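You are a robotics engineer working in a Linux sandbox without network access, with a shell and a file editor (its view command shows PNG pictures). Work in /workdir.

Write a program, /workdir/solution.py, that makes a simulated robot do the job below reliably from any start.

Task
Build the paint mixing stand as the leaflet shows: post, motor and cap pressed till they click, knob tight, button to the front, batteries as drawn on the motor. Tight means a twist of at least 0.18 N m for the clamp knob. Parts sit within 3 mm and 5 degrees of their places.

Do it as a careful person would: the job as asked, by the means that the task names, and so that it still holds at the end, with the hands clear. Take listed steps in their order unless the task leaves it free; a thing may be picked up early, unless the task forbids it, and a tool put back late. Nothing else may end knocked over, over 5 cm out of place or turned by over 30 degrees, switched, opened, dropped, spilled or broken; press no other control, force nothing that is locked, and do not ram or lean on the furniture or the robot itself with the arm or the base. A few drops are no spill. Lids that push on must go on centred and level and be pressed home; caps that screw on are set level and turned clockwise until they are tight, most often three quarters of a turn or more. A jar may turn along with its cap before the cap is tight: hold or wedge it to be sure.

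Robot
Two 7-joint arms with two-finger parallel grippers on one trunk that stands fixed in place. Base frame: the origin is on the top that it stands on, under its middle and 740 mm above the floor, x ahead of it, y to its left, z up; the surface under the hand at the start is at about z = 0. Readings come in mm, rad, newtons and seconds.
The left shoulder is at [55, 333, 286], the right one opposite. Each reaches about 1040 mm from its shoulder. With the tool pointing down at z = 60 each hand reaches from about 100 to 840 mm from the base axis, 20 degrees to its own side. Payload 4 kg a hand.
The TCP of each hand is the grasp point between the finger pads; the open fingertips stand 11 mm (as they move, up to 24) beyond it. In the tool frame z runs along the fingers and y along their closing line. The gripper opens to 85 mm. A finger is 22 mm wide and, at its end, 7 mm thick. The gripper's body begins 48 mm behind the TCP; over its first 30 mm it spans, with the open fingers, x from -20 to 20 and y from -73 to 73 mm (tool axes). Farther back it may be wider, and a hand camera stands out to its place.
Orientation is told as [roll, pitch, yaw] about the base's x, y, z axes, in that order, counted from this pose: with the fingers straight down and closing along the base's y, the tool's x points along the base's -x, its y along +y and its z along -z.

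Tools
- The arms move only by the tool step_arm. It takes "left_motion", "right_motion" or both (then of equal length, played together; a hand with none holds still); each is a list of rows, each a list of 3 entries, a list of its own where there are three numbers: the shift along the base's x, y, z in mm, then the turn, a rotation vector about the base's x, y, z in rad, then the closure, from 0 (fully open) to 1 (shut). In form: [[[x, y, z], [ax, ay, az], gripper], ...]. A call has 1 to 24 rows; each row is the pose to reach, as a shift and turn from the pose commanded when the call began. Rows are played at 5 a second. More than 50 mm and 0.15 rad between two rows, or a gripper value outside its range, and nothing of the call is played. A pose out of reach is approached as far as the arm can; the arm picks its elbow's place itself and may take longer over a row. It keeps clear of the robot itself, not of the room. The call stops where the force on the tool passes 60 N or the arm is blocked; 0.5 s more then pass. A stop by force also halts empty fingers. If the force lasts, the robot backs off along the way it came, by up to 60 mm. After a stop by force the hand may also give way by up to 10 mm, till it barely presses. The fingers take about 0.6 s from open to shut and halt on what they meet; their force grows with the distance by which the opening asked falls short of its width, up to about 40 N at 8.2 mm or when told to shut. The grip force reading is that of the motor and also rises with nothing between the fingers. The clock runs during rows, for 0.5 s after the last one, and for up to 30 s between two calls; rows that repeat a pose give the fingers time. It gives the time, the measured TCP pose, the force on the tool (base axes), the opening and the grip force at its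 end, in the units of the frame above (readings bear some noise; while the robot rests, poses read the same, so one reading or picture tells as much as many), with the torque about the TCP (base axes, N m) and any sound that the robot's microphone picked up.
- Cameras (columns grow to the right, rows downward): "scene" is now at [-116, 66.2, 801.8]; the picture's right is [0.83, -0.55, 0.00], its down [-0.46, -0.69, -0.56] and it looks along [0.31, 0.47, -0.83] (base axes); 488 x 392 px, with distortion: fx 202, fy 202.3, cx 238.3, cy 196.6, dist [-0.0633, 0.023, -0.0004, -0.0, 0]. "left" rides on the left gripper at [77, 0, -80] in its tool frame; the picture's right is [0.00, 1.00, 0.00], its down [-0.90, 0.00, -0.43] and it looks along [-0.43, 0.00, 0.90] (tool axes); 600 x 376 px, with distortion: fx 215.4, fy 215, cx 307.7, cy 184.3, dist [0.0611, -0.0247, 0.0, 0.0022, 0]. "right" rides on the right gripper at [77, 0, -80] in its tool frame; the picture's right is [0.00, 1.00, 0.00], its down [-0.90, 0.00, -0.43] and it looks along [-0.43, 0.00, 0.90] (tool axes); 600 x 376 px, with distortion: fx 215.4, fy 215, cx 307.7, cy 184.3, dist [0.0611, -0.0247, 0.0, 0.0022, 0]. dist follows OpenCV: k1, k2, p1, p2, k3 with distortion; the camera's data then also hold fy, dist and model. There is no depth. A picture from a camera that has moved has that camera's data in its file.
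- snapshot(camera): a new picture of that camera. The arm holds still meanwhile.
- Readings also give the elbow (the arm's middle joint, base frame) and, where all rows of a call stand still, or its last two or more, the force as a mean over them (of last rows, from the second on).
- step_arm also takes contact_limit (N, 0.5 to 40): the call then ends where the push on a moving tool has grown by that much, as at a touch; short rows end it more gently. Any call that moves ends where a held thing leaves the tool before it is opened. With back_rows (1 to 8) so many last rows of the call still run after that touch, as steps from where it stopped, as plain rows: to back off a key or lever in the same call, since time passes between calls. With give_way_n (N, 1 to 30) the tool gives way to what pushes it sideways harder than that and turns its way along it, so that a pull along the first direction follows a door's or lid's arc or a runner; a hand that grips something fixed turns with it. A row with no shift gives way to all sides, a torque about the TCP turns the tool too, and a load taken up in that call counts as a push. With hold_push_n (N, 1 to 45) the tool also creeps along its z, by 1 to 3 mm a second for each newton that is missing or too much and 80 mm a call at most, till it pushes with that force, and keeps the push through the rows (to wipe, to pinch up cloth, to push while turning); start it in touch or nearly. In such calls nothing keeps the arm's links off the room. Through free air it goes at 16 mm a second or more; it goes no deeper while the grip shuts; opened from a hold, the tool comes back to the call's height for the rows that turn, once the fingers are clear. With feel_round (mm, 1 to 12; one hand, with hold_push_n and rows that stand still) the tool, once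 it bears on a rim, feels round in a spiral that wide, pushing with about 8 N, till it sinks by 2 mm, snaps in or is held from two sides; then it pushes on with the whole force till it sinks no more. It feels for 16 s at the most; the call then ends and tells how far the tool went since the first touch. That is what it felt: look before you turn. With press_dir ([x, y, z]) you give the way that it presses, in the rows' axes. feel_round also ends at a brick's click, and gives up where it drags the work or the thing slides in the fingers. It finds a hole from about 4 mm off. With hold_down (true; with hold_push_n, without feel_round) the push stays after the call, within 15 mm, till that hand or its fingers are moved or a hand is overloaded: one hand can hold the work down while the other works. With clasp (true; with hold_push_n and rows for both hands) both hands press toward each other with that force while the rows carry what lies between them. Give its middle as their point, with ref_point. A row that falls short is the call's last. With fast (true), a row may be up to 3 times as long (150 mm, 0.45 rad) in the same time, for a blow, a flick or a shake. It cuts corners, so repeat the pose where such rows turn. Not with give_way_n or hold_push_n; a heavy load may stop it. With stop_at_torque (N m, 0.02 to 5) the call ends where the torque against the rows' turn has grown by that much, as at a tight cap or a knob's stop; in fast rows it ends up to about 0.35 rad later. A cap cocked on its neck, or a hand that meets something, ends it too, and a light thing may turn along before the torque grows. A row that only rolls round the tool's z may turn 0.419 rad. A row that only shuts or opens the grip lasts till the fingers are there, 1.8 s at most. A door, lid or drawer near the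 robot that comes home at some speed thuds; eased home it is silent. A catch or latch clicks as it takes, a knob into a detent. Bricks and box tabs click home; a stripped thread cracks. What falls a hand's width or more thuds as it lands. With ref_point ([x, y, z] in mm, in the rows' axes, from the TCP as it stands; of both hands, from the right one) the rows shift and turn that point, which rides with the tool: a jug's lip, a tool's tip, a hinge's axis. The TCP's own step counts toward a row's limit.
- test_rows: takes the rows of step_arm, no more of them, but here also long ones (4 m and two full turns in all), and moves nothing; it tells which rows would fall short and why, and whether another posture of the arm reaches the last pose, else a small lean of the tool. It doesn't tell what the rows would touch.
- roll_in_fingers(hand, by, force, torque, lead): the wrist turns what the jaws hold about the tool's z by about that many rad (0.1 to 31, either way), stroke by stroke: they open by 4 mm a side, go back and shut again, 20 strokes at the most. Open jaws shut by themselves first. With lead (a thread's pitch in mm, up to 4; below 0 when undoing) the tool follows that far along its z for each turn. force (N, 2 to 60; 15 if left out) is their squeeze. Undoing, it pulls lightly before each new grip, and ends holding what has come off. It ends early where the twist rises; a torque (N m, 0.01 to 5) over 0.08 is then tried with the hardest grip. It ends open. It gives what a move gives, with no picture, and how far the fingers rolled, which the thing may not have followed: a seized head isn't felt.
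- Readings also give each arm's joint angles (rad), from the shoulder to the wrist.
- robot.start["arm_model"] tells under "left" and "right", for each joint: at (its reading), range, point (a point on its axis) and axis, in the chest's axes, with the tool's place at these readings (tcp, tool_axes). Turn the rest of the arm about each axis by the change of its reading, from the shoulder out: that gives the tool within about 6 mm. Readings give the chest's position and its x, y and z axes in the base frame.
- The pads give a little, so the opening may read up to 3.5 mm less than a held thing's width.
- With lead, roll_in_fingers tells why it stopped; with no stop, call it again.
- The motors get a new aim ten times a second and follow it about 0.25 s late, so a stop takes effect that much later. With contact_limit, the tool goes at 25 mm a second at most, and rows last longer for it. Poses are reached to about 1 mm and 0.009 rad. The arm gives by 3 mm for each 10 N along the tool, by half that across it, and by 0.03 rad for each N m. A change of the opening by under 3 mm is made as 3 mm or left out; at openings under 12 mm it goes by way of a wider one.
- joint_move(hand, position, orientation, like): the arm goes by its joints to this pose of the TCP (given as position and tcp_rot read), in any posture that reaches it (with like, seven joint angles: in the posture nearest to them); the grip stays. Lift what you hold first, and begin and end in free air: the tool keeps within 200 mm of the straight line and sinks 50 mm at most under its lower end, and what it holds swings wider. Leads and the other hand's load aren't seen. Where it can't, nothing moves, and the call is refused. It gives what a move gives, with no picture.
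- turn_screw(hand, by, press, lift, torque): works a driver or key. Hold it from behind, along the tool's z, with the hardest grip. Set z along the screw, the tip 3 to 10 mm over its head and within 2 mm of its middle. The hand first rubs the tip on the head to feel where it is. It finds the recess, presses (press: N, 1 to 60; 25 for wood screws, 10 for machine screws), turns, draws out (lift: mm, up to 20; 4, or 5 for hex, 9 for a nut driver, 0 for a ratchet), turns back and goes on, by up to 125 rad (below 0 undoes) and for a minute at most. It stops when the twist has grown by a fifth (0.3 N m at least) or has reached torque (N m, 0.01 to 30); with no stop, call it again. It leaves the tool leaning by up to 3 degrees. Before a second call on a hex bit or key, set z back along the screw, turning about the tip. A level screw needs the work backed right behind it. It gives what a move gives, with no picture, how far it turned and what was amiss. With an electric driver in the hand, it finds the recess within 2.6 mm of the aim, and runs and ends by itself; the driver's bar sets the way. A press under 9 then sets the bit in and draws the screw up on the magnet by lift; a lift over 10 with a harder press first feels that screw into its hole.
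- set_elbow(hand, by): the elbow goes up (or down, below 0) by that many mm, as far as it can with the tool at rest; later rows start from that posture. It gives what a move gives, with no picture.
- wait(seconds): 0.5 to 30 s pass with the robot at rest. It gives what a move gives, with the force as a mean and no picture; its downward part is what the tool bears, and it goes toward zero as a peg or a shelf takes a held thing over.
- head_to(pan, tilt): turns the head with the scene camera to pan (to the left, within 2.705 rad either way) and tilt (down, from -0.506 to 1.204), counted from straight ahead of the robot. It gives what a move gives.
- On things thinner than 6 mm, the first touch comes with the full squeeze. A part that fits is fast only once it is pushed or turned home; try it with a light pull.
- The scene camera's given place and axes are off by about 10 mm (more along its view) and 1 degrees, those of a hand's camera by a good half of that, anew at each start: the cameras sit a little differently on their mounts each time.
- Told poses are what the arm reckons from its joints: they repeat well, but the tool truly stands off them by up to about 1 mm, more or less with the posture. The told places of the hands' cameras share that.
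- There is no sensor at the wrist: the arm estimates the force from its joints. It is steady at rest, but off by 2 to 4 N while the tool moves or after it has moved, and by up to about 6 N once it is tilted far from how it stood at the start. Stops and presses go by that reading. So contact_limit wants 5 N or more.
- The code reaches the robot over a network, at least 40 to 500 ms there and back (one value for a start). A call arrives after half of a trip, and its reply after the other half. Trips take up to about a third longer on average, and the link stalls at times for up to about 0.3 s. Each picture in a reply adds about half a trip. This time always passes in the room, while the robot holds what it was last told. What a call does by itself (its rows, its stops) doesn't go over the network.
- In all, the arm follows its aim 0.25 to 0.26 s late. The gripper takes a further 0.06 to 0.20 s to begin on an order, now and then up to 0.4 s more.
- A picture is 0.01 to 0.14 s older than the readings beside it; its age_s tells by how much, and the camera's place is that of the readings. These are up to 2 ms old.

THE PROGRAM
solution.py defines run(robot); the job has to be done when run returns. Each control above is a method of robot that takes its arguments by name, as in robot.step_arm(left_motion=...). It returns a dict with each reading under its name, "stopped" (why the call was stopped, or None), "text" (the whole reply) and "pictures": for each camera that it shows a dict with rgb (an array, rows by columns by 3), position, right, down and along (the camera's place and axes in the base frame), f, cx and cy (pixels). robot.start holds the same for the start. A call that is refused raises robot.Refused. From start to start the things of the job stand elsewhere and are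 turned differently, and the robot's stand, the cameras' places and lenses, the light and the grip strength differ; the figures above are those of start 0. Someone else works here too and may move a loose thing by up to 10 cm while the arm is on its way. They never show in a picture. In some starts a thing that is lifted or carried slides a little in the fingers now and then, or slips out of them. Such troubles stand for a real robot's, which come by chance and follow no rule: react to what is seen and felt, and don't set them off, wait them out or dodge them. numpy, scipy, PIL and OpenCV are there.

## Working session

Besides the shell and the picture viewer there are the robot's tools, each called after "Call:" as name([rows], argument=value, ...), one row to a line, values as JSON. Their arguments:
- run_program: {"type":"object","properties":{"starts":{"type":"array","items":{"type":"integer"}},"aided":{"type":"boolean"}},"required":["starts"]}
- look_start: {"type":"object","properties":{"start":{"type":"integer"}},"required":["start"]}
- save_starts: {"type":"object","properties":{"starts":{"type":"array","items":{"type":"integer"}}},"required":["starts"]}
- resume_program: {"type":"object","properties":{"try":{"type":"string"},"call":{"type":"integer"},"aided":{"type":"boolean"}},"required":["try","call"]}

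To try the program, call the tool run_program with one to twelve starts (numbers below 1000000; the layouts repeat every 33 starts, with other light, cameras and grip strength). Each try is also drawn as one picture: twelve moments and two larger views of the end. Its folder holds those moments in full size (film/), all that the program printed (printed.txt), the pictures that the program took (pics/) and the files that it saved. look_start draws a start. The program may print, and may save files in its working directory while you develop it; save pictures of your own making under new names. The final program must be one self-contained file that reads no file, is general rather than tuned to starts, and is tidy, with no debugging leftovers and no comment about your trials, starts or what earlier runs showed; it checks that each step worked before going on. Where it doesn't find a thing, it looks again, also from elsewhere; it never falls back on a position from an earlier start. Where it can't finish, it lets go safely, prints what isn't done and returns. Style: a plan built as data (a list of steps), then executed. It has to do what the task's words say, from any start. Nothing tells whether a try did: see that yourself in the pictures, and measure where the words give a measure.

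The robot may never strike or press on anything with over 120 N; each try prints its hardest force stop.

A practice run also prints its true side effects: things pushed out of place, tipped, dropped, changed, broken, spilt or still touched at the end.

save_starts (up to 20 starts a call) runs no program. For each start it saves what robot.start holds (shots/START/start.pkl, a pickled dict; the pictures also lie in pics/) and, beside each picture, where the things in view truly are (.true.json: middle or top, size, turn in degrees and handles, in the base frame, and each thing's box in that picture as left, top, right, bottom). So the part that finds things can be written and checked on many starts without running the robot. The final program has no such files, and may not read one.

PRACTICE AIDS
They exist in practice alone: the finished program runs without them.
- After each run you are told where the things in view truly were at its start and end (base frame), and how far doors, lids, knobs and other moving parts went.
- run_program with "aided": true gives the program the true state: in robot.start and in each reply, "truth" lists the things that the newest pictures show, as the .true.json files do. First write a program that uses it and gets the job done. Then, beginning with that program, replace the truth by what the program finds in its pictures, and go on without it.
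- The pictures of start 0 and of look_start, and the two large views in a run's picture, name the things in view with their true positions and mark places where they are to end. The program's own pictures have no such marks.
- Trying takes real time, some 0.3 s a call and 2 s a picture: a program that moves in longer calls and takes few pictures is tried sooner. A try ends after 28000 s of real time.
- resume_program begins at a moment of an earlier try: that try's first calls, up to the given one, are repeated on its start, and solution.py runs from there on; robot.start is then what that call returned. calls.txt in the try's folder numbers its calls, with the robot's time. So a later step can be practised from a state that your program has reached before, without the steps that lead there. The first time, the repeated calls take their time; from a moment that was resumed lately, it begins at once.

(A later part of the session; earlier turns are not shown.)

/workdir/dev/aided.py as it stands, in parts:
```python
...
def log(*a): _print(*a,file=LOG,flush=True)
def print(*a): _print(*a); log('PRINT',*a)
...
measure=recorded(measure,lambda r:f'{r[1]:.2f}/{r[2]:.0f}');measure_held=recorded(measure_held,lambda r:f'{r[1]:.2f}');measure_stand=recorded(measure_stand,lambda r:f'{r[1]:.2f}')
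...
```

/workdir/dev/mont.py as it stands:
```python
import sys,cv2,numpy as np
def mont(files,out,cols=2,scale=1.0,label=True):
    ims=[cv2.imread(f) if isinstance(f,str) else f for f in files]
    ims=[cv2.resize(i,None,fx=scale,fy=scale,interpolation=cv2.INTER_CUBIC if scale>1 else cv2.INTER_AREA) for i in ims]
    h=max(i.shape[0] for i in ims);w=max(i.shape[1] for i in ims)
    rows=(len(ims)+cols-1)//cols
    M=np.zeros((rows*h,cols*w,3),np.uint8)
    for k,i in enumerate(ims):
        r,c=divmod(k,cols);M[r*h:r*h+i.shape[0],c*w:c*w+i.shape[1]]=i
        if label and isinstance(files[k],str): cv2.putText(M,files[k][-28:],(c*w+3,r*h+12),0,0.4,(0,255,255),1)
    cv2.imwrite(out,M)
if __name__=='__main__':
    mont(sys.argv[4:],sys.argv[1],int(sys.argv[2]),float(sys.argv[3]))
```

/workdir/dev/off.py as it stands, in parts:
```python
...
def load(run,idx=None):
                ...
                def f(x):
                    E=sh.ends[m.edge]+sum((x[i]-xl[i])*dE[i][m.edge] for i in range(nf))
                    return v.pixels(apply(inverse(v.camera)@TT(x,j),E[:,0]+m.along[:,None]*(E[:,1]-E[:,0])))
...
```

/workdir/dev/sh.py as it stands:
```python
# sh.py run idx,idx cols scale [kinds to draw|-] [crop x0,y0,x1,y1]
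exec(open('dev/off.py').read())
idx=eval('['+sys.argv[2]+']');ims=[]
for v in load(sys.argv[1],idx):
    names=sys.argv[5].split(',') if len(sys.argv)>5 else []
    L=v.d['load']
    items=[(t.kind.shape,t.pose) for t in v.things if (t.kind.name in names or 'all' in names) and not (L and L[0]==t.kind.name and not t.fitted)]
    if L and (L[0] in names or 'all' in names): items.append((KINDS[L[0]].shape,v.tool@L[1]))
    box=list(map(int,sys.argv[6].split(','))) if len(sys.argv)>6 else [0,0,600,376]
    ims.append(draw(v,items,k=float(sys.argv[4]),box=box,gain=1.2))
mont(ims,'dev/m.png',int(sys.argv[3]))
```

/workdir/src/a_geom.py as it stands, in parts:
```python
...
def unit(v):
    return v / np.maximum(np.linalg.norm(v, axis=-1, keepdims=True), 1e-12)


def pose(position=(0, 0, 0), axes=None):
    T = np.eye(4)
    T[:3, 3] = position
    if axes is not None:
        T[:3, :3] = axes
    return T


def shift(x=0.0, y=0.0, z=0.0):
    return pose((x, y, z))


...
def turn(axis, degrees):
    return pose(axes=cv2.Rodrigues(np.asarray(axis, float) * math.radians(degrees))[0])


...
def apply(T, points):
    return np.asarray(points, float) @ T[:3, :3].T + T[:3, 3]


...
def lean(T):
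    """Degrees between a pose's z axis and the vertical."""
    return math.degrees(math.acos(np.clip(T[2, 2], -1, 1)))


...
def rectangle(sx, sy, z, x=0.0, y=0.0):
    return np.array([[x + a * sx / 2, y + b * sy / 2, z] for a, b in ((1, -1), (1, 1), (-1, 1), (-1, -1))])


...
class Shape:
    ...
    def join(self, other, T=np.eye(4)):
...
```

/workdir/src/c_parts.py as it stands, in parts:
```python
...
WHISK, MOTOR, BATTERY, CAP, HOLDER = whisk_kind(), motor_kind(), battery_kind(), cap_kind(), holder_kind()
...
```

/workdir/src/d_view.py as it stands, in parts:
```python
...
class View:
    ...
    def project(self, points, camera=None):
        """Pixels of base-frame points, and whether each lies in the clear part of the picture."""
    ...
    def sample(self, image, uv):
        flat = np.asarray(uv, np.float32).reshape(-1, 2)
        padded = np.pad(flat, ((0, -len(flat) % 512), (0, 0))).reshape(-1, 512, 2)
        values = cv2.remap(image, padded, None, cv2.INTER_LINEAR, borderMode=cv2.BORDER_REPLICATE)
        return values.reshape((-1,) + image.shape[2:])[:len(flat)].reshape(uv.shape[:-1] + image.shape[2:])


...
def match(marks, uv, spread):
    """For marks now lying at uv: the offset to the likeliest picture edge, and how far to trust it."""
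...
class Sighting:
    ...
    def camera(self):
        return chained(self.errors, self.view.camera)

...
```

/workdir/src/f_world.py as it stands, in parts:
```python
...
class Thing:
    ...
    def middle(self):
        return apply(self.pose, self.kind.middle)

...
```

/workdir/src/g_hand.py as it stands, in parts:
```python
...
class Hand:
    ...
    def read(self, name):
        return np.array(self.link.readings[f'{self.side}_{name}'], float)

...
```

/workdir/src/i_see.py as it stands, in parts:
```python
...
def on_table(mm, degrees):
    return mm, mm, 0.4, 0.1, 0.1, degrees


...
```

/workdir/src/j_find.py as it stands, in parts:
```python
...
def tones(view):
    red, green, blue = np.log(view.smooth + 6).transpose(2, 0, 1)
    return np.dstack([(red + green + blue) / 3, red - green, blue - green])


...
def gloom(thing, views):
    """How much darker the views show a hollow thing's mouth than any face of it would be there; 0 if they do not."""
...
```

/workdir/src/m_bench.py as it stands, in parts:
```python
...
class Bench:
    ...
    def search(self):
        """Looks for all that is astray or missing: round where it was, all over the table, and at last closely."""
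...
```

Call:
run_program(starts=[34,35,36,37,42,43], aided=true)

```text
start 34: the program ran to its end; ended at 1852 s after 645 calls; force stops 0; side effects: none; picture: runs/022_start34/film.png
truly, at the start (base frame, mm): green mixing beaker middle [119.0, -166.0, 39.0], turned -75.0 degrees; mixer arm middle [168.0, 220.0, 10.0], turned 103.0 degrees; long whisk middle [369.0, -117.0, 101.0], turned -103.0 degrees; red-tipped battery middle [213.0, 9.0, 25.0], turned -68.0 degrees; red-tipped battery middle [381.0, -67.0, 31.0], turned -103.0 degrees; square post middle [389.0, 273.0, 68.0], turned -64.0 degrees; clamp knob middle [313.0, 354.0, 10.0], turned -98.0 degrees; mixer motor middle [287.0, 283.0, 19.0], turned -33.0 degrees; battery cap middle [233.0, -60.0, 12.0], turned 40.0 degrees; whisk holder middle [379.0, -71.0, 74.0], turned -103.0 degrees; orange spinner arm middle [335.0, -240.0, 13.0], turned 0.0 degrees; mixer leaflet middle [554.0, 115.0, 133.0], turned -94.0 degrees; blue spinner arm middle [335.0, -305.0, 13.0], turned 0.0 degrees; mixer stand base middle [295.0, 124.0, 24.0], turned -90.0 degrees; spinner leaflet middle [569.0, -440.0, 133.0], turned -90.0 degrees; canvas peg middle [185.0, -240.0, 15.0], turned -90.0 degrees
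truly, at the end (base frame, mm): green mixing beaker middle [294.0, 85.0, 57.0], turned 19.0 degrees; mixer arm middle [293.0, 134.0, 138.0], turned -92.0 degrees; long whisk middle [291.0, 84.0, 101.0], turned 7.0 degrees; square post middle [295.0, 184.0, 86.0], turned -91.0 degrees; clamp knob middle [295.0, 184.0, 152.0], turned -93.0 degrees; mixer motor middle [291.0, 85.0, 194.0], turned -92.0 degrees; battery cap middle [292.0, 84.0, 249.0], turned 88.0 degrees; square canvas middle [345.0, -665.0, 43.0], turned -90.0 degrees; canvas rest middle [345.0, -665.0, 18.0], turned -90.0 degrees; slotted hub middle [200.0, -525.0, 15.0], turned -90.0 degrees; spinner base middle [310.0, -440.0, 40.0], turned -90.0 degrees; spinner leaflet middle [569.0, -440.0, 133.0], turned -90.0 degrees; thumb nut middle [185.0, -440.0, 7.0], turned -90.0 degrees
knob: a move was stopped: dropped
knob: the knob has been moved
whisk: a move was stopped: dropped
left battery: a move was stopped: dropped
left battery: a move was stopped: dropped
left battery: a move was stopped: dropped
cap: a move was stopped: dropped
The paint mixing stand is built.

start 35: the program ran to its end; ended at 1525 s after 583 calls; force stops 0; side effects: none; picture: runs/022_start35/film.png
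truly, at the start (base frame, mm): green mixing beaker middle [188.0, -34.0, 39.0], turned -20.0 degrees; mixer arm middle [160.0, 193.0, 10.0], turned 100.0 degrees; long whisk middle [302.0, -115.0, 101.0], turned -91.0 degrees; red-tipped battery middle [366.0, -55.0, 25.0], turned 158.0 degrees; red-tipped battery middle [303.0, -63.0, 31.0], turned -91.0 degrees; square post middle [399.0, 345.0, 68.0], turned -122.0 degrees; clamp knob middle [280.0, 340.0, 10.0], turned -74.0 degrees; mixer motor middle [273.0, 275.0, 19.0], turned 95.0 degrees; battery cap middle [186.0, -151.0, 12.0], turned -70.0 degrees; mixer leaflet middle [544.0, 58.0, 133.0], turned -80.0 degrees; mixer stand base middle [295.0, 125.0, 24.0], turned -90.0 degrees; whisk holder middle [303.0, -68.0, 74.0], turned -91.0 degrees; orange spinner arm middle [335.0, -240.0, 13.0], turned 0.0 degrees; blue spinner arm middle [335.0, -305.0, 13.0], turned 0.0 degrees; canvas peg middle [185.0, -240.0, 15.0], turned -90.0 degrees
truly, at the end (base frame, mm): green mixing beaker middle [295.0, 85.0, 57.0], turned 12.0 degrees; mixer arm middle [295.0, 135.0, 138.0], turned -90.0 degrees; long whisk middle [295.0, 85.0, 101.0], turned -126.0 degrees; square post middle [295.0, 185.0, 86.0], turned -180.0 degrees; clamp knob middle [295.0, 185.0, 152.0], turned -47.0 degrees; mixer motor middle [293.0, 85.0, 194.0], turned -91.0 degrees; battery cap middle [294.0, 85.0, 249.0], turned 89.0 degrees; square canvas middle [345.0, -665.0, 43.0], turned -90.0 degrees; canvas rest middle [345.0, -665.0, 18.0], turned -90.0 degrees; slotted hub middle [200.0, -525.0, 15.0], turned -90.0 degrees; spinner base middle [310.0, -440.0, 40.0], turned -90.0 degrees; spinner leaflet middle [569.0, -440.0,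 133.0], turned -90.0 degrees; thumb nut middle [185.0, -440.0, 7.0], turned -90.0 degrees
knob: a move was stopped: dropped
whisk: a move was stopped: dropped
left battery: a move was stopped: dropped
left battery: a move was stopped: dropped
left battery: a move was stopped: dropped
cap: a move was stopped: dropped
The paint mixing stand is built.

start 36: the program ran to its end; ended at 4457 s after 1819 calls; force stops 0; side effects: ms cell a on the floor; picture: runs/022_start36/film.png
truly, at the start (base frame, mm): green mixing beaker middle [245.0, -24.0, 39.0], turned -10.0 degrees; mixer arm middle [136.0, 48.0, 10.0], turned 73.0 degrees; long whisk middle [347.0, -132.0, 101.0], turned -89.0 degrees; red-tipped battery middle [153.0, 284.0, 25.0], turned -4.0 degrees; red-tipped battery middle [346.0, -80.0, 31.0], turned -89.0 degrees; square post middle [452.0, 366.0, 68.0], turned -90.0 degrees; clamp knob middle [205.0, 339.0, 10.0], turned -105.0 degrees; mixer motor middle [299.0, 283.0, 19.0], turned -148.0 degrees; battery cap middle [159.0, -132.0, 12.0], turned -20.0 degrees; mixer leaflet middle [531.0, 90.0, 133.0], turned -79.0 degrees; mixer stand base middle [295.0, 124.0, 24.0], turned -90.0 degrees; whisk holder middle [346.0, -85.0, 74.0], turned -89.0 degrees; orange spinner arm middle [335.0, -240.0, 13.0], turned 0.0 degrees; blue spinner arm middle [335.0, -305.0, 13.0], turned 0.0 degrees; spinner leaflet middle [569.0, -440.0, 133.0], turned -90.0 degrees; canvas peg middle [185.0, -240.0, 15.0], turned -90.0 degrees
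truly, at the end (base frame, mm): green mixing beaker middle [296.0, 85.0, 57.0], turned 8.0 degrees; mixer arm middle [295.0, 135.0, 138.0], turned -91.0 degrees; red-tipped battery middle [294.0, 93.0, 232.0], turned 58.0 degrees; square post middle [295.0, 185.0, 86.0], turned 180.0 degrees; clamp knob middle [295.0, 185.0, 152.0], turned 33.0 degrees; mixer motor middle [293.0, 85.0, 194.0], turned -91.0 degrees; battery cap middle [159.0, -132.0, 12.0], turned -20.0 degrees; square canvas middle [345.0, -665.0, 43.0], turned -90.0 degrees; canvas rest middle [345.0, -665.0, 18.0], turned -90.0 degrees; slotted hub middle [200.0, -525.0, 15.0], turned -90.0 degrees; spinner base middle [310.0, -440.0, 40.0], turned -90.0 degrees; spinner leaflet middle [569.0, -440.0, 133.0], turned -90.0 degrees; thumb nut middle [185.0, -440.0, 7.0], turned -90.0 degrees
knob: a move was stopped: dropped
whisk: a move was stopped: dropped
left battery: a move was stopped: dropped
left battery: a move was stopped: dropped
left battery: a move was stopped: dropped
left battery: there is no way to bring the left battery to its place
right battery: the grip on the battery reads 0.0 mm
right battery: the battery is not where it was
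right battery: the right battery is not to be seen
right battery: the battery is not where it was
right battery: the right battery is not to be seen
right battery: the grip on the battery reads 0.0 mm
right battery: the right battery is not to be seen
right battery: the grip on the battery reads 0.0 mm
right battery: the right battery is not to be seen
right battery: the grip on the battery reads 0.0 mm
right battery: the right battery is not to be seen
right battery: the battery is not where it was
right battery: the right battery is not to be seen
right battery: the grip on the battery reads 0.0 mm
right battery: the right battery is not to be seen
right battery: the right battery has slipped out
Not done: right battery, cap

start 37: the program ran to its end; ended at 3731 s after 1257 calls; force stops 0; side effects: none; picture: runs/022_start37/film.png
truly, at the start (base frame, mm): green mixing beaker middle [92.0, 137.0, 39.0], turned 30.0 degrees; mixer arm middle [188.0, 209.0, 10.0], turned -88.0 degrees; long whisk middle [323.0, -40.0, 101.0], turned -103.0 degrees; red-tipped battery middle [146.0, 366.0, 25.0], turned 104.0 degrees; red-tipped battery middle [335.0, 11.0, 31.0], turned -103.0 degrees; square post middle [396.0, 365.0, 14.0], turned -94.0 degrees; clamp knob middle [203.0, 321.0, 10.0], turned -109.0 degrees; mixer motor middle [204.0, 398.0, 51.0], turned -127.0 degrees; battery cap middle [247.0, -76.0, 12.0], turned -77.0 degrees; whisk holder middle [334.0, 6.0, 74.0], turned -103.0 degrees; mixer leaflet middle [575.0, 192.0, 133.0], turned -92.0 degrees; orange spinner arm middle [335.0, -140.0, 13.0], turned 0.0 degrees; blue spinner arm middle [335.0, -205.0, 13.0], turned 0.0 degrees; mixer stand base middle [295.0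, 225.0, 24.0], turned -90.0 degrees; canvas peg middle [185.0, -140.0, 15.0], turned -90.0 degrees
truly, at the end (base frame, mm): green mixing beaker middle [295.0, 185.0, 57.0], turned -175.0 degrees; mixer arm middle [294.0, 235.0, 138.0], turned -91.0 degrees; red-tipped battery middle [293.0, 194.0, 232.0], turned -25.0 degrees; red-tipped battery middle [293.0, 177.0, 232.0], turned 15.0 degrees; square post middle [295.0, 285.0, 86.0], turned -90.0 degrees; clamp knob middle [295.0, 285.0, 152.0], turned 34.0 degrees; mixer motor middle [293.0, 185.0, 194.0], turned -91.0 degrees; battery cap middle [167.0, -39.0, 13.0], turned -27.0 degrees; square canvas middle [345.0, -565.0, 43.0], turned -90.0 degrees; canvas rest middle [345.0, -565.0, 18.0], turned -90.0 degrees; slotted hub middle [200.0, -425.0, 15.0], turned -90.0 degrees
knob: a move was stopped: dropped
whisk: a move was stopped: dropped
left battery: a move was stopped: dropped
left battery: a move was stopped: dropped
left battery: a move was stopped: dropped
cap: a move was stopped: dropped
cap: the cap does not find its way in
cap: the cap does not find its way in
cap: the cap does not find its way in
cap: the cap does not find its way in
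cap: the cap does not find its way in
cap: the cap does not find its way in
cap: the cap does not find its way in
cap: the cap does not find its way in
cap: the cap does not find its way in
cap: the cap does not find its way in
cap: the cap does not find its way in
cap: the cap does not find its way in
cap: the cap does not find its way in
cap: the cap does not find its way in
cap: the cap does not find its way in
Not done: cap

start 42: the program ran to its end; ended at 1428 s after 588 calls; force stops 0; side effects: none; picture: runs/022_start42/film.png
truly, at the start (base frame, mm): green mixing beaker middle [398.0, 14.0, 39.0], turned 6.0 degrees; mixer arm middle [56.0, 198.0, 10.0], turned -76.0 degrees; long whisk middle [336.0, -158.0, 101.0], turned -111.0 degrees; red-tipped battery middle [188.0, -2.0, 25.0], turned -127.0 degrees; red-tipped battery middle [354.0, -109.0, 31.0], turned -111.0 degrees; square post middle [406.0, 255.0, 14.0], turned -105.0 degrees; clamp knob middle [157.0, 311.0, 10.0], turned -129.0 degrees; mixer motor middle [246.0, 276.0, 19.0], turned 146.0 degrees; battery cap middle [207.0, -144.0, 12.0], turned -68.0 degrees; mixer leaflet middle [569.0, 120.0, 133.0], turned -90.0 degrees; whisk holder middle [353.0, -114.0, 74.0], turned -111.0 degrees; orange spinner arm middle [335.0, -240.0, 13.0], turned 0.0 degrees; mixer stand base middle [295.0, 124.0, 24.0], turned -90.0 degrees; blue spinner arm middle [335.0, -305.0, 13.0], turned 0.0 degrees; spinner leaflet middle [569.0, -440.0, 133.0], turned -90.0 degrees; canvas peg middle [185.0, -240.0, 15.0], turned -90.0 degrees
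truly, at the end (base frame, mm): green mixing beaker middle [295.0, 85.0, 57.0], turned 12.0 degrees; mixer arm middle [295.0, 135.0, 138.0], turned -90.0 degrees; square post middle [295.0, 185.0, 86.0], turned -90.0 degrees; clamp knob middle [295.0, 185.0, 152.0], turned 95.0 degrees; mixer motor middle [294.0, 85.0, 194.0], turned -90.0 degrees; battery cap middle [295.0, 85.0, 249.0], turned 90.0 degrees; square canvas middle [345.0, -665.0, 43.0], turned -90.0 degrees; canvas rest middle [345.0, -665.0, 18.0], turned -90.0 degrees; slotted hub middle [200.0, -525.0, 15.0], turned -90.0 degrees; spinner base middle [310.0, -440.0, 40.0], turned -90.0 degrees; spinner leaflet middle [569.0, -440.0, 133.0], turned -90.0 degrees; thumb nut middle [185.0, -440.0, 7.0], turned -90.0 degrees
knob: a move was stopped: dropped
whisk: a move was stopped: dropped
left battery: a move was stopped: dropped
left battery: a move was stopped: dropped
left battery: a move was stopped: dropped
cap: a move was stopped: dropped
The paint mixing stand is built.

start 43: the program ran to its end; ended at 1681 s after 651 calls; force stops 0; side effects: none; picture: runs/022_start43/film.png
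truly, at the start (base frame, mm): green mixing beaker middle [412.0, 134.0, 39.0], turned -134.0 degrees; mixer arm middle [63.0, 233.0, 10.0], turned 1.0 degrees; long whisk middle [376.0, -122.0, 101.0], turned -84.0 degrees; red-tipped battery middle [281.0, -132.0, 25.0], turned -157.0 degrees; red-tipped battery middle [371.0, -70.0, 31.0], turned -84.0 degrees; square post middle [371.0, 345.0, 68.0], turned -86.0 degrees; clamp knob middle [348.0, 289.0, 10.0], turned 33.0 degrees; mixer motor middle [196.0, 303.0, 19.0], turned -39.0 degrees; battery cap middle [145.0, -62.0, 12.0], turned 15.0 degrees; whisk holder middle [372.0, -75.0, 74.0], turned -84.0 degrees; mixer leaflet middle [571.0, 140.0, 133.0], turned -91.0 degrees; orange spinner arm middle [335.0, -240.0, 13.0], turned 0.0 degrees; blue spinner arm middle [335.0, -305.0, 13.0], turned 0.0 degrees; spinner leaflet middle [569.0, -440.0, 133.0], turned -90.0 degrees; canvas peg middle [185.0, -240.0, 15.0], turned -90.0 degrees; mixer stand base middle [295.0, 124.0, 24.0], turned -90.0 degrees
truly, at the end (base frame, mm): green mixing beaker middle [295.0, 85.0, 57.0], turned -148.0 degrees; mixer arm middle [295.0, 135.0, 138.0], turned -91.0 degrees; long whisk middle [294.0, 85.0, 101.0], turned -102.0 degrees; square post middle [295.0, 185.0, 86.0], turned -90.0 degrees; clamp knob middle [295.0, 185.0, 152.0], turned -10.0 degrees; mixer motor middle [293.0, 85.0, 194.0], turned -90.0 degrees; battery cap middle [294.0, 85.0, 249.0], turned 90.0 degrees; square canvas middle [345.0, -665.0, 43.0], turned -90.0 degrees; canvas rest middle [345.0, -665.0, 18.0], turned -90.0 degrees; slotted hub middle [200.0, -525.0, 15.0], turned -90.0 degrees; spinner base middle [310.0, -440.0,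 40.0], turned -90.0 degrees; spinner leaflet middle [569.0, -440.0, 133.0], turned -90.0 degrees; thumb nut middle [185.0, -440.0, 7.0], turned -90.0 degrees
post: a move was stopped: stopped in row 4 (left hand): the held thing left the tool; the commanded pose is now the measured one
knob: a move was stopped: dropped
whisk: a move was stopped: dropped
left battery: a move was stopped: dropped
left battery: a move was stopped: dropped
left battery: a move was stopped: dropped
cap: a move was stopped: dropped
The paint mixing stand is built.
```

```bash
cd /workdir; L=runs/022_start37/log.txt; a=$(grep -n "CHECKPOINT cap" $L | cut -d: -f1); sed -n "$a,\$p" $L | grep -v "^#\|WORLD\|STAND\|hold_on" | head -32 | cut -c1-200; echo ======; L=runs/022_start36/log.txt; a=$(grep -n "CHECKPOINT left" $L | cut -d: -f1); sed -n "$a,\$p" $L | grep "PRINT\|PLAN\|CHECK" | head -26 | cut -c1-220
```

```text
CHECKPOINT cap 504 cpu 145
PLAN cap  l15/15:3.1 l0/0:2.1 6s
  [141] SEE cap [246.  -75.7  12.2] y102.1 l0.0 0.84/37 0.84/38 TRUE [247.0, -76.0, 12.0] -77.0 0 0.0
  [142] SEE cap [246.5 -75.6  12.2] y102.2 l0.0 0.82/47 0.83/47 TRUE [247.0, -76.0, 12.0] -77.0 0 0.0
  [143] HELD cap [246.5 -75.4  42.8] y101.4 l1.0 0.83 0.72 0.45 0.78 0.82 slid [-0.5  0.2  0.3] [-0.1  0.9  0.6] TRUE [247.0, -75.0, 43.0] -79.0 0 30.0
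PRINT INJECTED cap [247.5 -81.1 110.6]
PRINT cap: a move was stopped: dropped
PRINT FOUND [144..] cap [255.4 -66.4  12.8] y-80.1 l90.0 TRUE ((257.0, -66.0, 13.0), -80.0, 90)
PRINT FOUND [148..] cap [256.4 -65.7  12.2] y99.7 l0.0 TRUE ((257.0, -66.0, 13.0), -80.0, 90)
PLAN cap  l15/15:2.5 l0/0:2.1 6s
  [151] SEE cap [256.5 -65.6  12.2] y-80.5 l0.0 0.77/43 0.77/43 TRUE [257.0, -66.0, 13.0] -80.0 90 0.0
  [152] SEE cap [256.5 -65.9  12.2] y-80.2 l0.0 0.75/53 0.74/53 TRUE [257.0, -66.0, 13.0] -80.0 90 0.0
  [153] HELD cap [258.1 -65.4  41.5] y-80.2 l1.3 0.85 0.86 0.81 0.87 0.90 slid [-0.6  0.   1.2] [-0.  -1.3 -0.1] TRUE [257.0, -66.0, 43.0] -80.0 90 29.0
  [154] HELD cap [194.1 -36.9  42.9] y-30.1 l1.2 0.92 0.90 0.42 0.92 0.92 slid [ 0.7  0.  -0.7] [ 0.  -0.1 -0.2] TRUE [195.0, -36.0, 43.0] -30.0 91 30.0
  [155] SEE cap [195.8 -34.6  12.2] y-30.6 l0.0 0.76/43 0.76/43 TRUE [196.0, -35.0, 13.0] -30.0 90 0.0
PLAN cap  l0/0:2.1 0s
  [156] SEE cap [195.4 -34.4  12.2] y150.3 l0.0 0.63/38 0.62/38 TRUE [196.0, -35.0, 13.0] -30.0 90 0.0
  [157] SEE cap [195.  -34.4  12.2] y149.8 l0.0 0.60/49 0.60/49 TRUE [196.0, -35.0, 13.0] -30.0 90 0.0
  [158] HELD cap [197.  -35.3  44.1] y149.2 l0.9 0.72 0.61 0.52 0.72 0.79 slid [ 1.5 -0.4 -1.6] [0.  0.8 0.2] TRUE [196.0, -36.0, 43.0] -31.0 91 30.0
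  [159] HELD cap [253.2 185.9 303.6] y89.4 l0.4 0.66 0.59 0.50 0.69 0.76 slid [ 1.3 -0.5 -1.4] [-0.   0.5  0.2] TRUE [253.0, 186.0, 303.0] -90.0 91 289.0
  [160] HELD cap [333.7 184.2 303.9] y89.8 l0.5 0.63 0.59 0.52 0.70 0.76 slid [ 1.4 -0.5 -2. ] [ 0.1  1.4 -0.1] TRUE [333.0, 185.0, 302.0] -90.0 91 289.0
  [161] HELD cap [292.8 185.5 275. ] y88.8 l0.5 0.69 0.57 0.50 0.71 0.77 slid [ 1.4 -0.1 -1.5] [-0.   0.8  0.4] TRUE [293.0, 186.0, 274.0] -91.0 91 260.0
  [162] HELD cap [254.5 184.3 304. ] y89.4 l0.8 0.59 0.56 0.50 0.63 0.73 slid [ 2.1 -0.8 -3.2] [-0.3  1.7  0.2] TRUE [254.0, 186.0, 301.0] -91.0 92 287.0
  [163] HELD cap [334.5 183.7 304. ] y89.5 l0.5 0.60 0.57 0.50 0.65 0.74 slid [ 2.1 -0.8 -2.9] [-0.2  1.2  0.7] TRUE [333.0, 186.0, 302.0] -90.0 91 288.0
  [164] HELD cap [292.6 186.1 274.4] y89.8 l0.4 0.66 0.56 0.49 0.68 0.73 slid [ 1.4  0.1 -1.5] [-0.1  0.8  0.4] TRUE [293.0, 187.0, 274.0] -90.0 92 260.0
  enter cap proud 22.8 off [-0.1 -1.9]
PRINT cap: the cap does not find its way in
  [165] HELD cap [195.1 -34.2  41.9] y149.7 l0.1 0.67 0.55 0.49 0.68 0.76 slid [ 1.4 -0.2 -1.5] [-0.1  0.9  0.2] TRUE [194.0, -35.0, 42.0] -30.0 92 28.0
  [166] SEE cap [194.2 -33.7  12.2] y150.8 l0.0 0.63/38 0.63/38 TRUE [195.0, -34.0, 13.0] -30.0 90 0.0
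PLAN cap  l0/0:2.1 0s
  [167] SEE cap [193.9 -33.6  12.2] y150.7 l0.0 0.62/38 0.60/38 TRUE [195.0, -34.0, 13.0] -30.0 90 0.0
  [168] SEE cap [193.7 -33.3  12.2] y150.8 l0.0 0.59/49 0.59/49 2nd 0.51/49 TRUE [195.0, -34.0, 13.0] -30.0 90 0.0
======
CHECKPOINT left battery 375 cpu 140
PLAN battery  r15/15:2.2 1s
PRINT INJECTED battery [219.8 340.6  96.6]
PRINT left battery: a move was stopped: dropped
PRINT FOUND [108..] battery [346.4 -79.7  31. ] y-88.0 l180.0 battery [205.5 348.2   6.8] y146.6 l90.0 TRUE ((346.0, -80.0, 31.0), -89.0, 180) ((205.0, 347.0, 7.0), -32.0, 90)
PRINT FOUND [112..] battery [346.4 -79.7  31. ] y-88.0 l180.0 battery [205.8 347.9   6.8] y148.0 l90.0 TRUE ((346.0, -80.0, 31.0), -89.0, 180) ((205.0, 347.0, 7.0), -32.0, 90)
PLAN battery  l45/45:2.0 l15/15:2.3 3s
PRINT INJECTED battery [216.7 366.9 237.3]
PRINT left battery: a move was stopped: dropped
PRINT FOUND [118..] battery [346.4 -79.7  31. ] y-88.0 l180.0 TRUE ((346.0, -80.0, 31.0), -89.0, 180) ((282.0, 707.0, -733.0), 150.0, 90)
PLAN battery  l45/45:1.8 r45/45:2.0 l15/15:2.3 16s
PRINT INJECTED battery [378.8 -26.7 212.7]
PRINT left battery: a move was stopped: dropped
PRINT FOUND [167..] battery [273.6 -94.2   6.8] y-26.6 l90.0 TRUE ((273.0, -93.0, 7.0), -26.0, 90) ((282.0, 707.0, -733.0), 150.0, 90)
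PRINT FOUND [213..] battery [274.4 -91.8   6.8] y154.0 l90.0 TRUE ((273.0, -93.0, 7.0), -26.0, 90) ((282.0, 707.0, -733.0), 150.0, 90)
PLAN battery  0s
PLAN battery  l30/60:1.5 l15/15:2.3 3s
PLAN battery early 0s
PLAN battery  0s
PRINT left battery: there is no way to bring the left battery to its place
PRINT FOUND [216..] battery [274.4 -91.8   6.8] y154.0 l90.0 TRUE ((273.0, -93.0, 7.0), -26.0, 90) ((282.0, 707.0, -733.0), 150.0, 90)
PLAN battery  l30/60:1.5 l15/15:2.3 3s
PLAN battery  l15/15:2.3 1s
CHECKPOINT right battery 846 cpu 240
PRINT right battery: the grip on the battery reads 0.0 mm
PRINT right battery: the battery is not where it was
```

```bash
cd /workdir && cat > dev/r16.py <<'E'
exec(open('dev/off.py').read())
import re
for run in sorted(x.split('/')[1] for x in glob.glob('runs/022_start*')):
    F=[re.match(r'PRINT FOUND \[(\d+)\.\.\] cap (.*) TRUE (.*)',l) for l in open(f'runs/{run}/log.txt')];F=[m for m in F if m]
    if len(F)<2: continue
    n=int(F[0][1]);V=load(run,range(n,n+7));t=[x for x in V[4].things if x.kind is CAP][0]
    print(run,F[0][2],'|',F[1][2],'|',F[1][3])
    for views in (V[:4],V[4:]):
        out=[]
        for k in range(4):
            T=t.pose@shift(z=12)@turn(X,90*k)@shift(z=-12);c=Thing(CAP,T)
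            rest=max(CAP.rests,key=lambda r:abs(r[2,:3]@T[2,:3]));c.pose=shift(z=apply(rest,CAP.middle)[2]-c.middle[2])@T
            c.pose,s,cnt=measure(c,views,[],on_table(3,3),(5,3,2,2));out.append(f'l{lean(c.pose):.0f} s{s:.2f}/{cnt:.0f} g{gloom(c,views):.2f}')
        print('   ',*out,sep=' | ')
E
python dev/r16.py; python dev/sh.py 022_start37 148,149,150,152 4 2.5 cap 220,120,400,300
```

```text
022_start34 [233.5 -58.4  12.2] y40.7 l0.0 | [233.2 -58.2  12.2] y41.1 l0.0 | ((233.0, -58.0, 12.0), 41.0, 0)
    | l0 s0.81/108 g0.00 | l90 s0.68/116 g-0.59 | l180 s0.56/86 g-0.49 | l90 s0.69/122 g-0.39
    | l0 s0.76/168 g0.00 | l90 s0.64/162 g-0.61 | l180 s0.51/226 g-0.49 | l90 s0.58/143 g-0.44
022_start35 [ 157.6 -197.1   11.8] y85.2 l180.0 | [ 156.9 -199.1   11.8] y82.4 l180.0 | ((156.0, -199.0, 12.0), -97.0, 180)
    | l180 s0.63/61 g0.51 | l90 s0.59/102 g-0.30 | l0 s0.63/98 g0.00 | l90 s0.59/111 g-0.93
    | l180 s0.59/205 g0.69 | l90 s0.58/125 g-0.44 | l0 s0.67/138 g0.00 | l90 s0.59/157 g0.00
022_start37 [255.4 -66.4  12.8] y-80.1 l90.0 | [256.4 -65.7  12.2] y99.7 l0.0 | ((257.0, -66.0, 13.0), -80.0, 90)
    | l90 s0.82/106 g-0.30 | l180 s0.57/65 g-0.52 | l90 s0.82/106 g-0.35 | l0 s0.79/91 g0.00
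    | l90 s0.69/131 g-0.36 | l180 s0.44/219 g-0.45 | l90 s0.70/117 g-0.25 | l0 s0.61/141 g0.00
022_start42 [ 249.6 -119.1   12.8] y129.1 l90.0 | [ 250.1 -118.6   12.8] y128.8 l90.0 | ((250.0, -119.0, 13.0), -51.0, 90)
    | l90 s0.76/70 g-0.33 | l0 s0.69/78 g0.00 | l90 s0.80/85 g-0.36 | l180 s0.53/59 g-0.48
    | l90 s0.71/135 g-0.50 | l0 s0.58/135 g0.00 | l90 s0.74/155 g0.00 | l180 s0.38/227 g-0.45
```

View /workdir/dev/m.png

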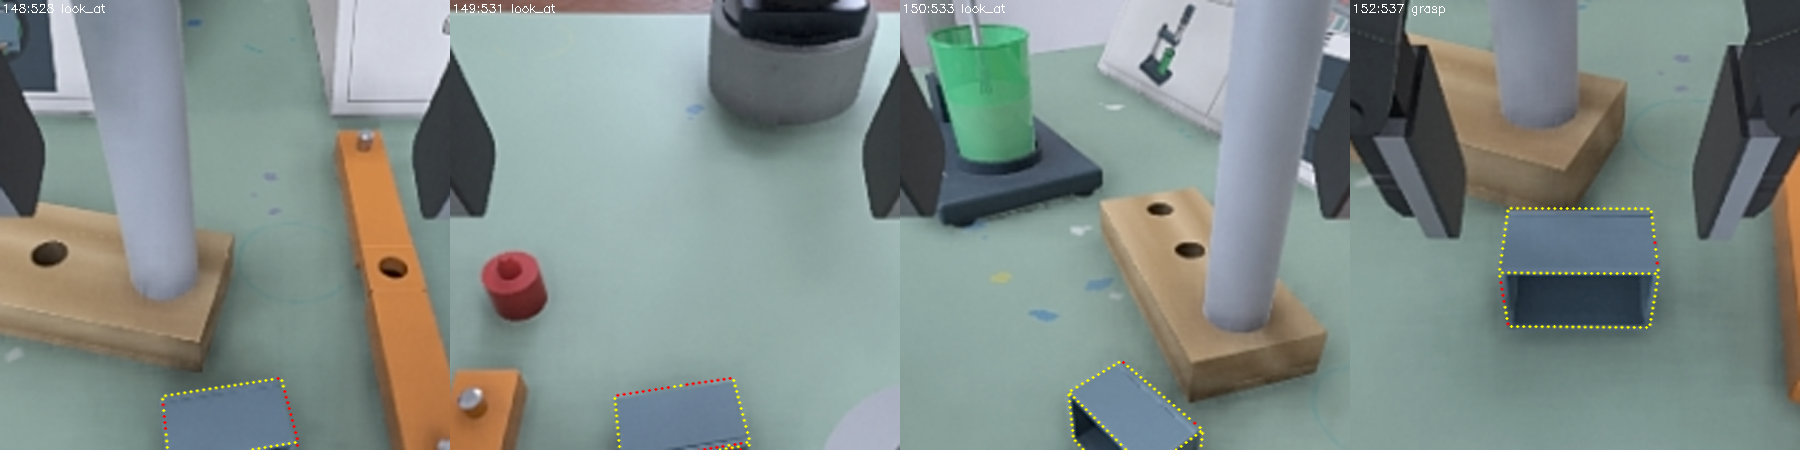

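```bash
cd /workdir && cat > dev/r17.py <<'E'
exec(open('dev/off.py').read())
C=[('019_start1',23,(231,-58),57,0),('019_start1',41,(143,-43),15,2),('019_start1',93,(282,-74),156,2),('019_start13',23,(208.5,-67),113,1),('019_start13',86,(238,-77),144,1),('019_start22',80,(79,-92),133,2),('019_start28',23,(167,-64),85,0),('019_start28',41,(191,-31),86,0),('022_start37',144,(256.5,-66),-80,2),('022_start42',None,(250,-119),-51,2),('022_start34',None,(233,-58),41,0),('022_start43',None,None,None,None)]
import re
ims=[]
for run,n,xy,yaw,r in C[:-1]:
    if n is None: n=int(re.search(r'FOUND \[(\d+)\.\.\] cap',open(f'runs/{run}/log.txt').read())[1])
    V=load(run,range(n+4,n+(7 if run>'02' else 6)));t=Thing(CAP,shift(*xy)@turn(Z,yaw)@CAP.rests[r])
    t.pose=measure(t,V,[],on_table(3,5),(5,3,2,2))[0];out=[]
    c=t.middle;ax=t.pose[:3,0];ay=np.cross(Z,ax);h=c[2];w=12 if r==2 else 12.8
    for sgn in (1,-1):
        N=sgn*ay;vals=[]
        for v in V:
            k=N@unit(v.camera[:3,3]-c)
            if k>0.25:
                tn=tones(v)[...,0];f=lambda a,z:np.median(v.sample(tn,v.project(c+N*w+np.array(a)[:,None]*ax+z*Z)[0]))
                mid=np.linspace(-12,12,7);top=np.median(v.sample(tn,v.project(c+h*Z+rectangle(14,10,0))[0]))
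                vals.append(f"k{k:.1f} up{f(mid,5)-top:.2f} lo{f(mid,-5)-top:.2f} rim{f([-19.7,19.7],3)-top:.2f}")
        if vals: out.append(' ; '.join(vals))
    print(run[4:],n,['up','down','SIDE'][r],*out,sep='  ||  ')
E
python dev/r17.py
```

```text
start1  ||  23  ||  up  ||  k0.6 up-0.31 lo-0.42 rim-0.30  ||  k0.6 up-0.58 lo-0.67 rim-0.60
start1  ||  41  ||  SIDE  ||  k0.6 up-0.59 lo-0.66 rim-0.55
start1  ||  93  ||  SIDE  ||  k0.3 up-0.26 lo-0.33 rim-0.29  ||  k0.6 up-1.29 lo-1.04 rim-0.90
start13  ||  23  ||  down  ||  k0.3 up0.56 lo0.51 rim0.63  ||  k0.6 up0.48 lo0.34 rim0.47
start13  ||  86  ||  down  ||  k0.4 up0.56 lo0.49 rim0.57  ||  k0.4 up0.34 lo0.19 rim0.31
start22  ||  80  ||  SIDE
start28  ||  23  ||  up  ||  k0.4 up-0.47 lo-0.64 rim-0.41
start28  ||  41  ||  up  ||  k0.3 up-0.28 lo-0.36 rim-0.25  ||  k0.6 up-0.73 lo-0.86 rim-0.75
start37  ||  144  ||  SIDE  ||  k0.4 up-0.57 lo-0.69 rim-0.49  ||  k0.4 up-0.80 lo-0.64 rim-0.25 ; k0.4 up-1.03 lo-0.86 rim-0.53
start42  ||  149  ||  SIDE  ||  k0.4 up-0.48 lo-0.58 rim-0.48
start34  ||  168  ||  up  ||  k0.6 up-0.42 lo-0.51 rim-0.39  ||  k0.5 up-0.58 lo-0.73 rim-0.52 ; k0.4 up-0.67 lo-0.78 rim-0.62
```

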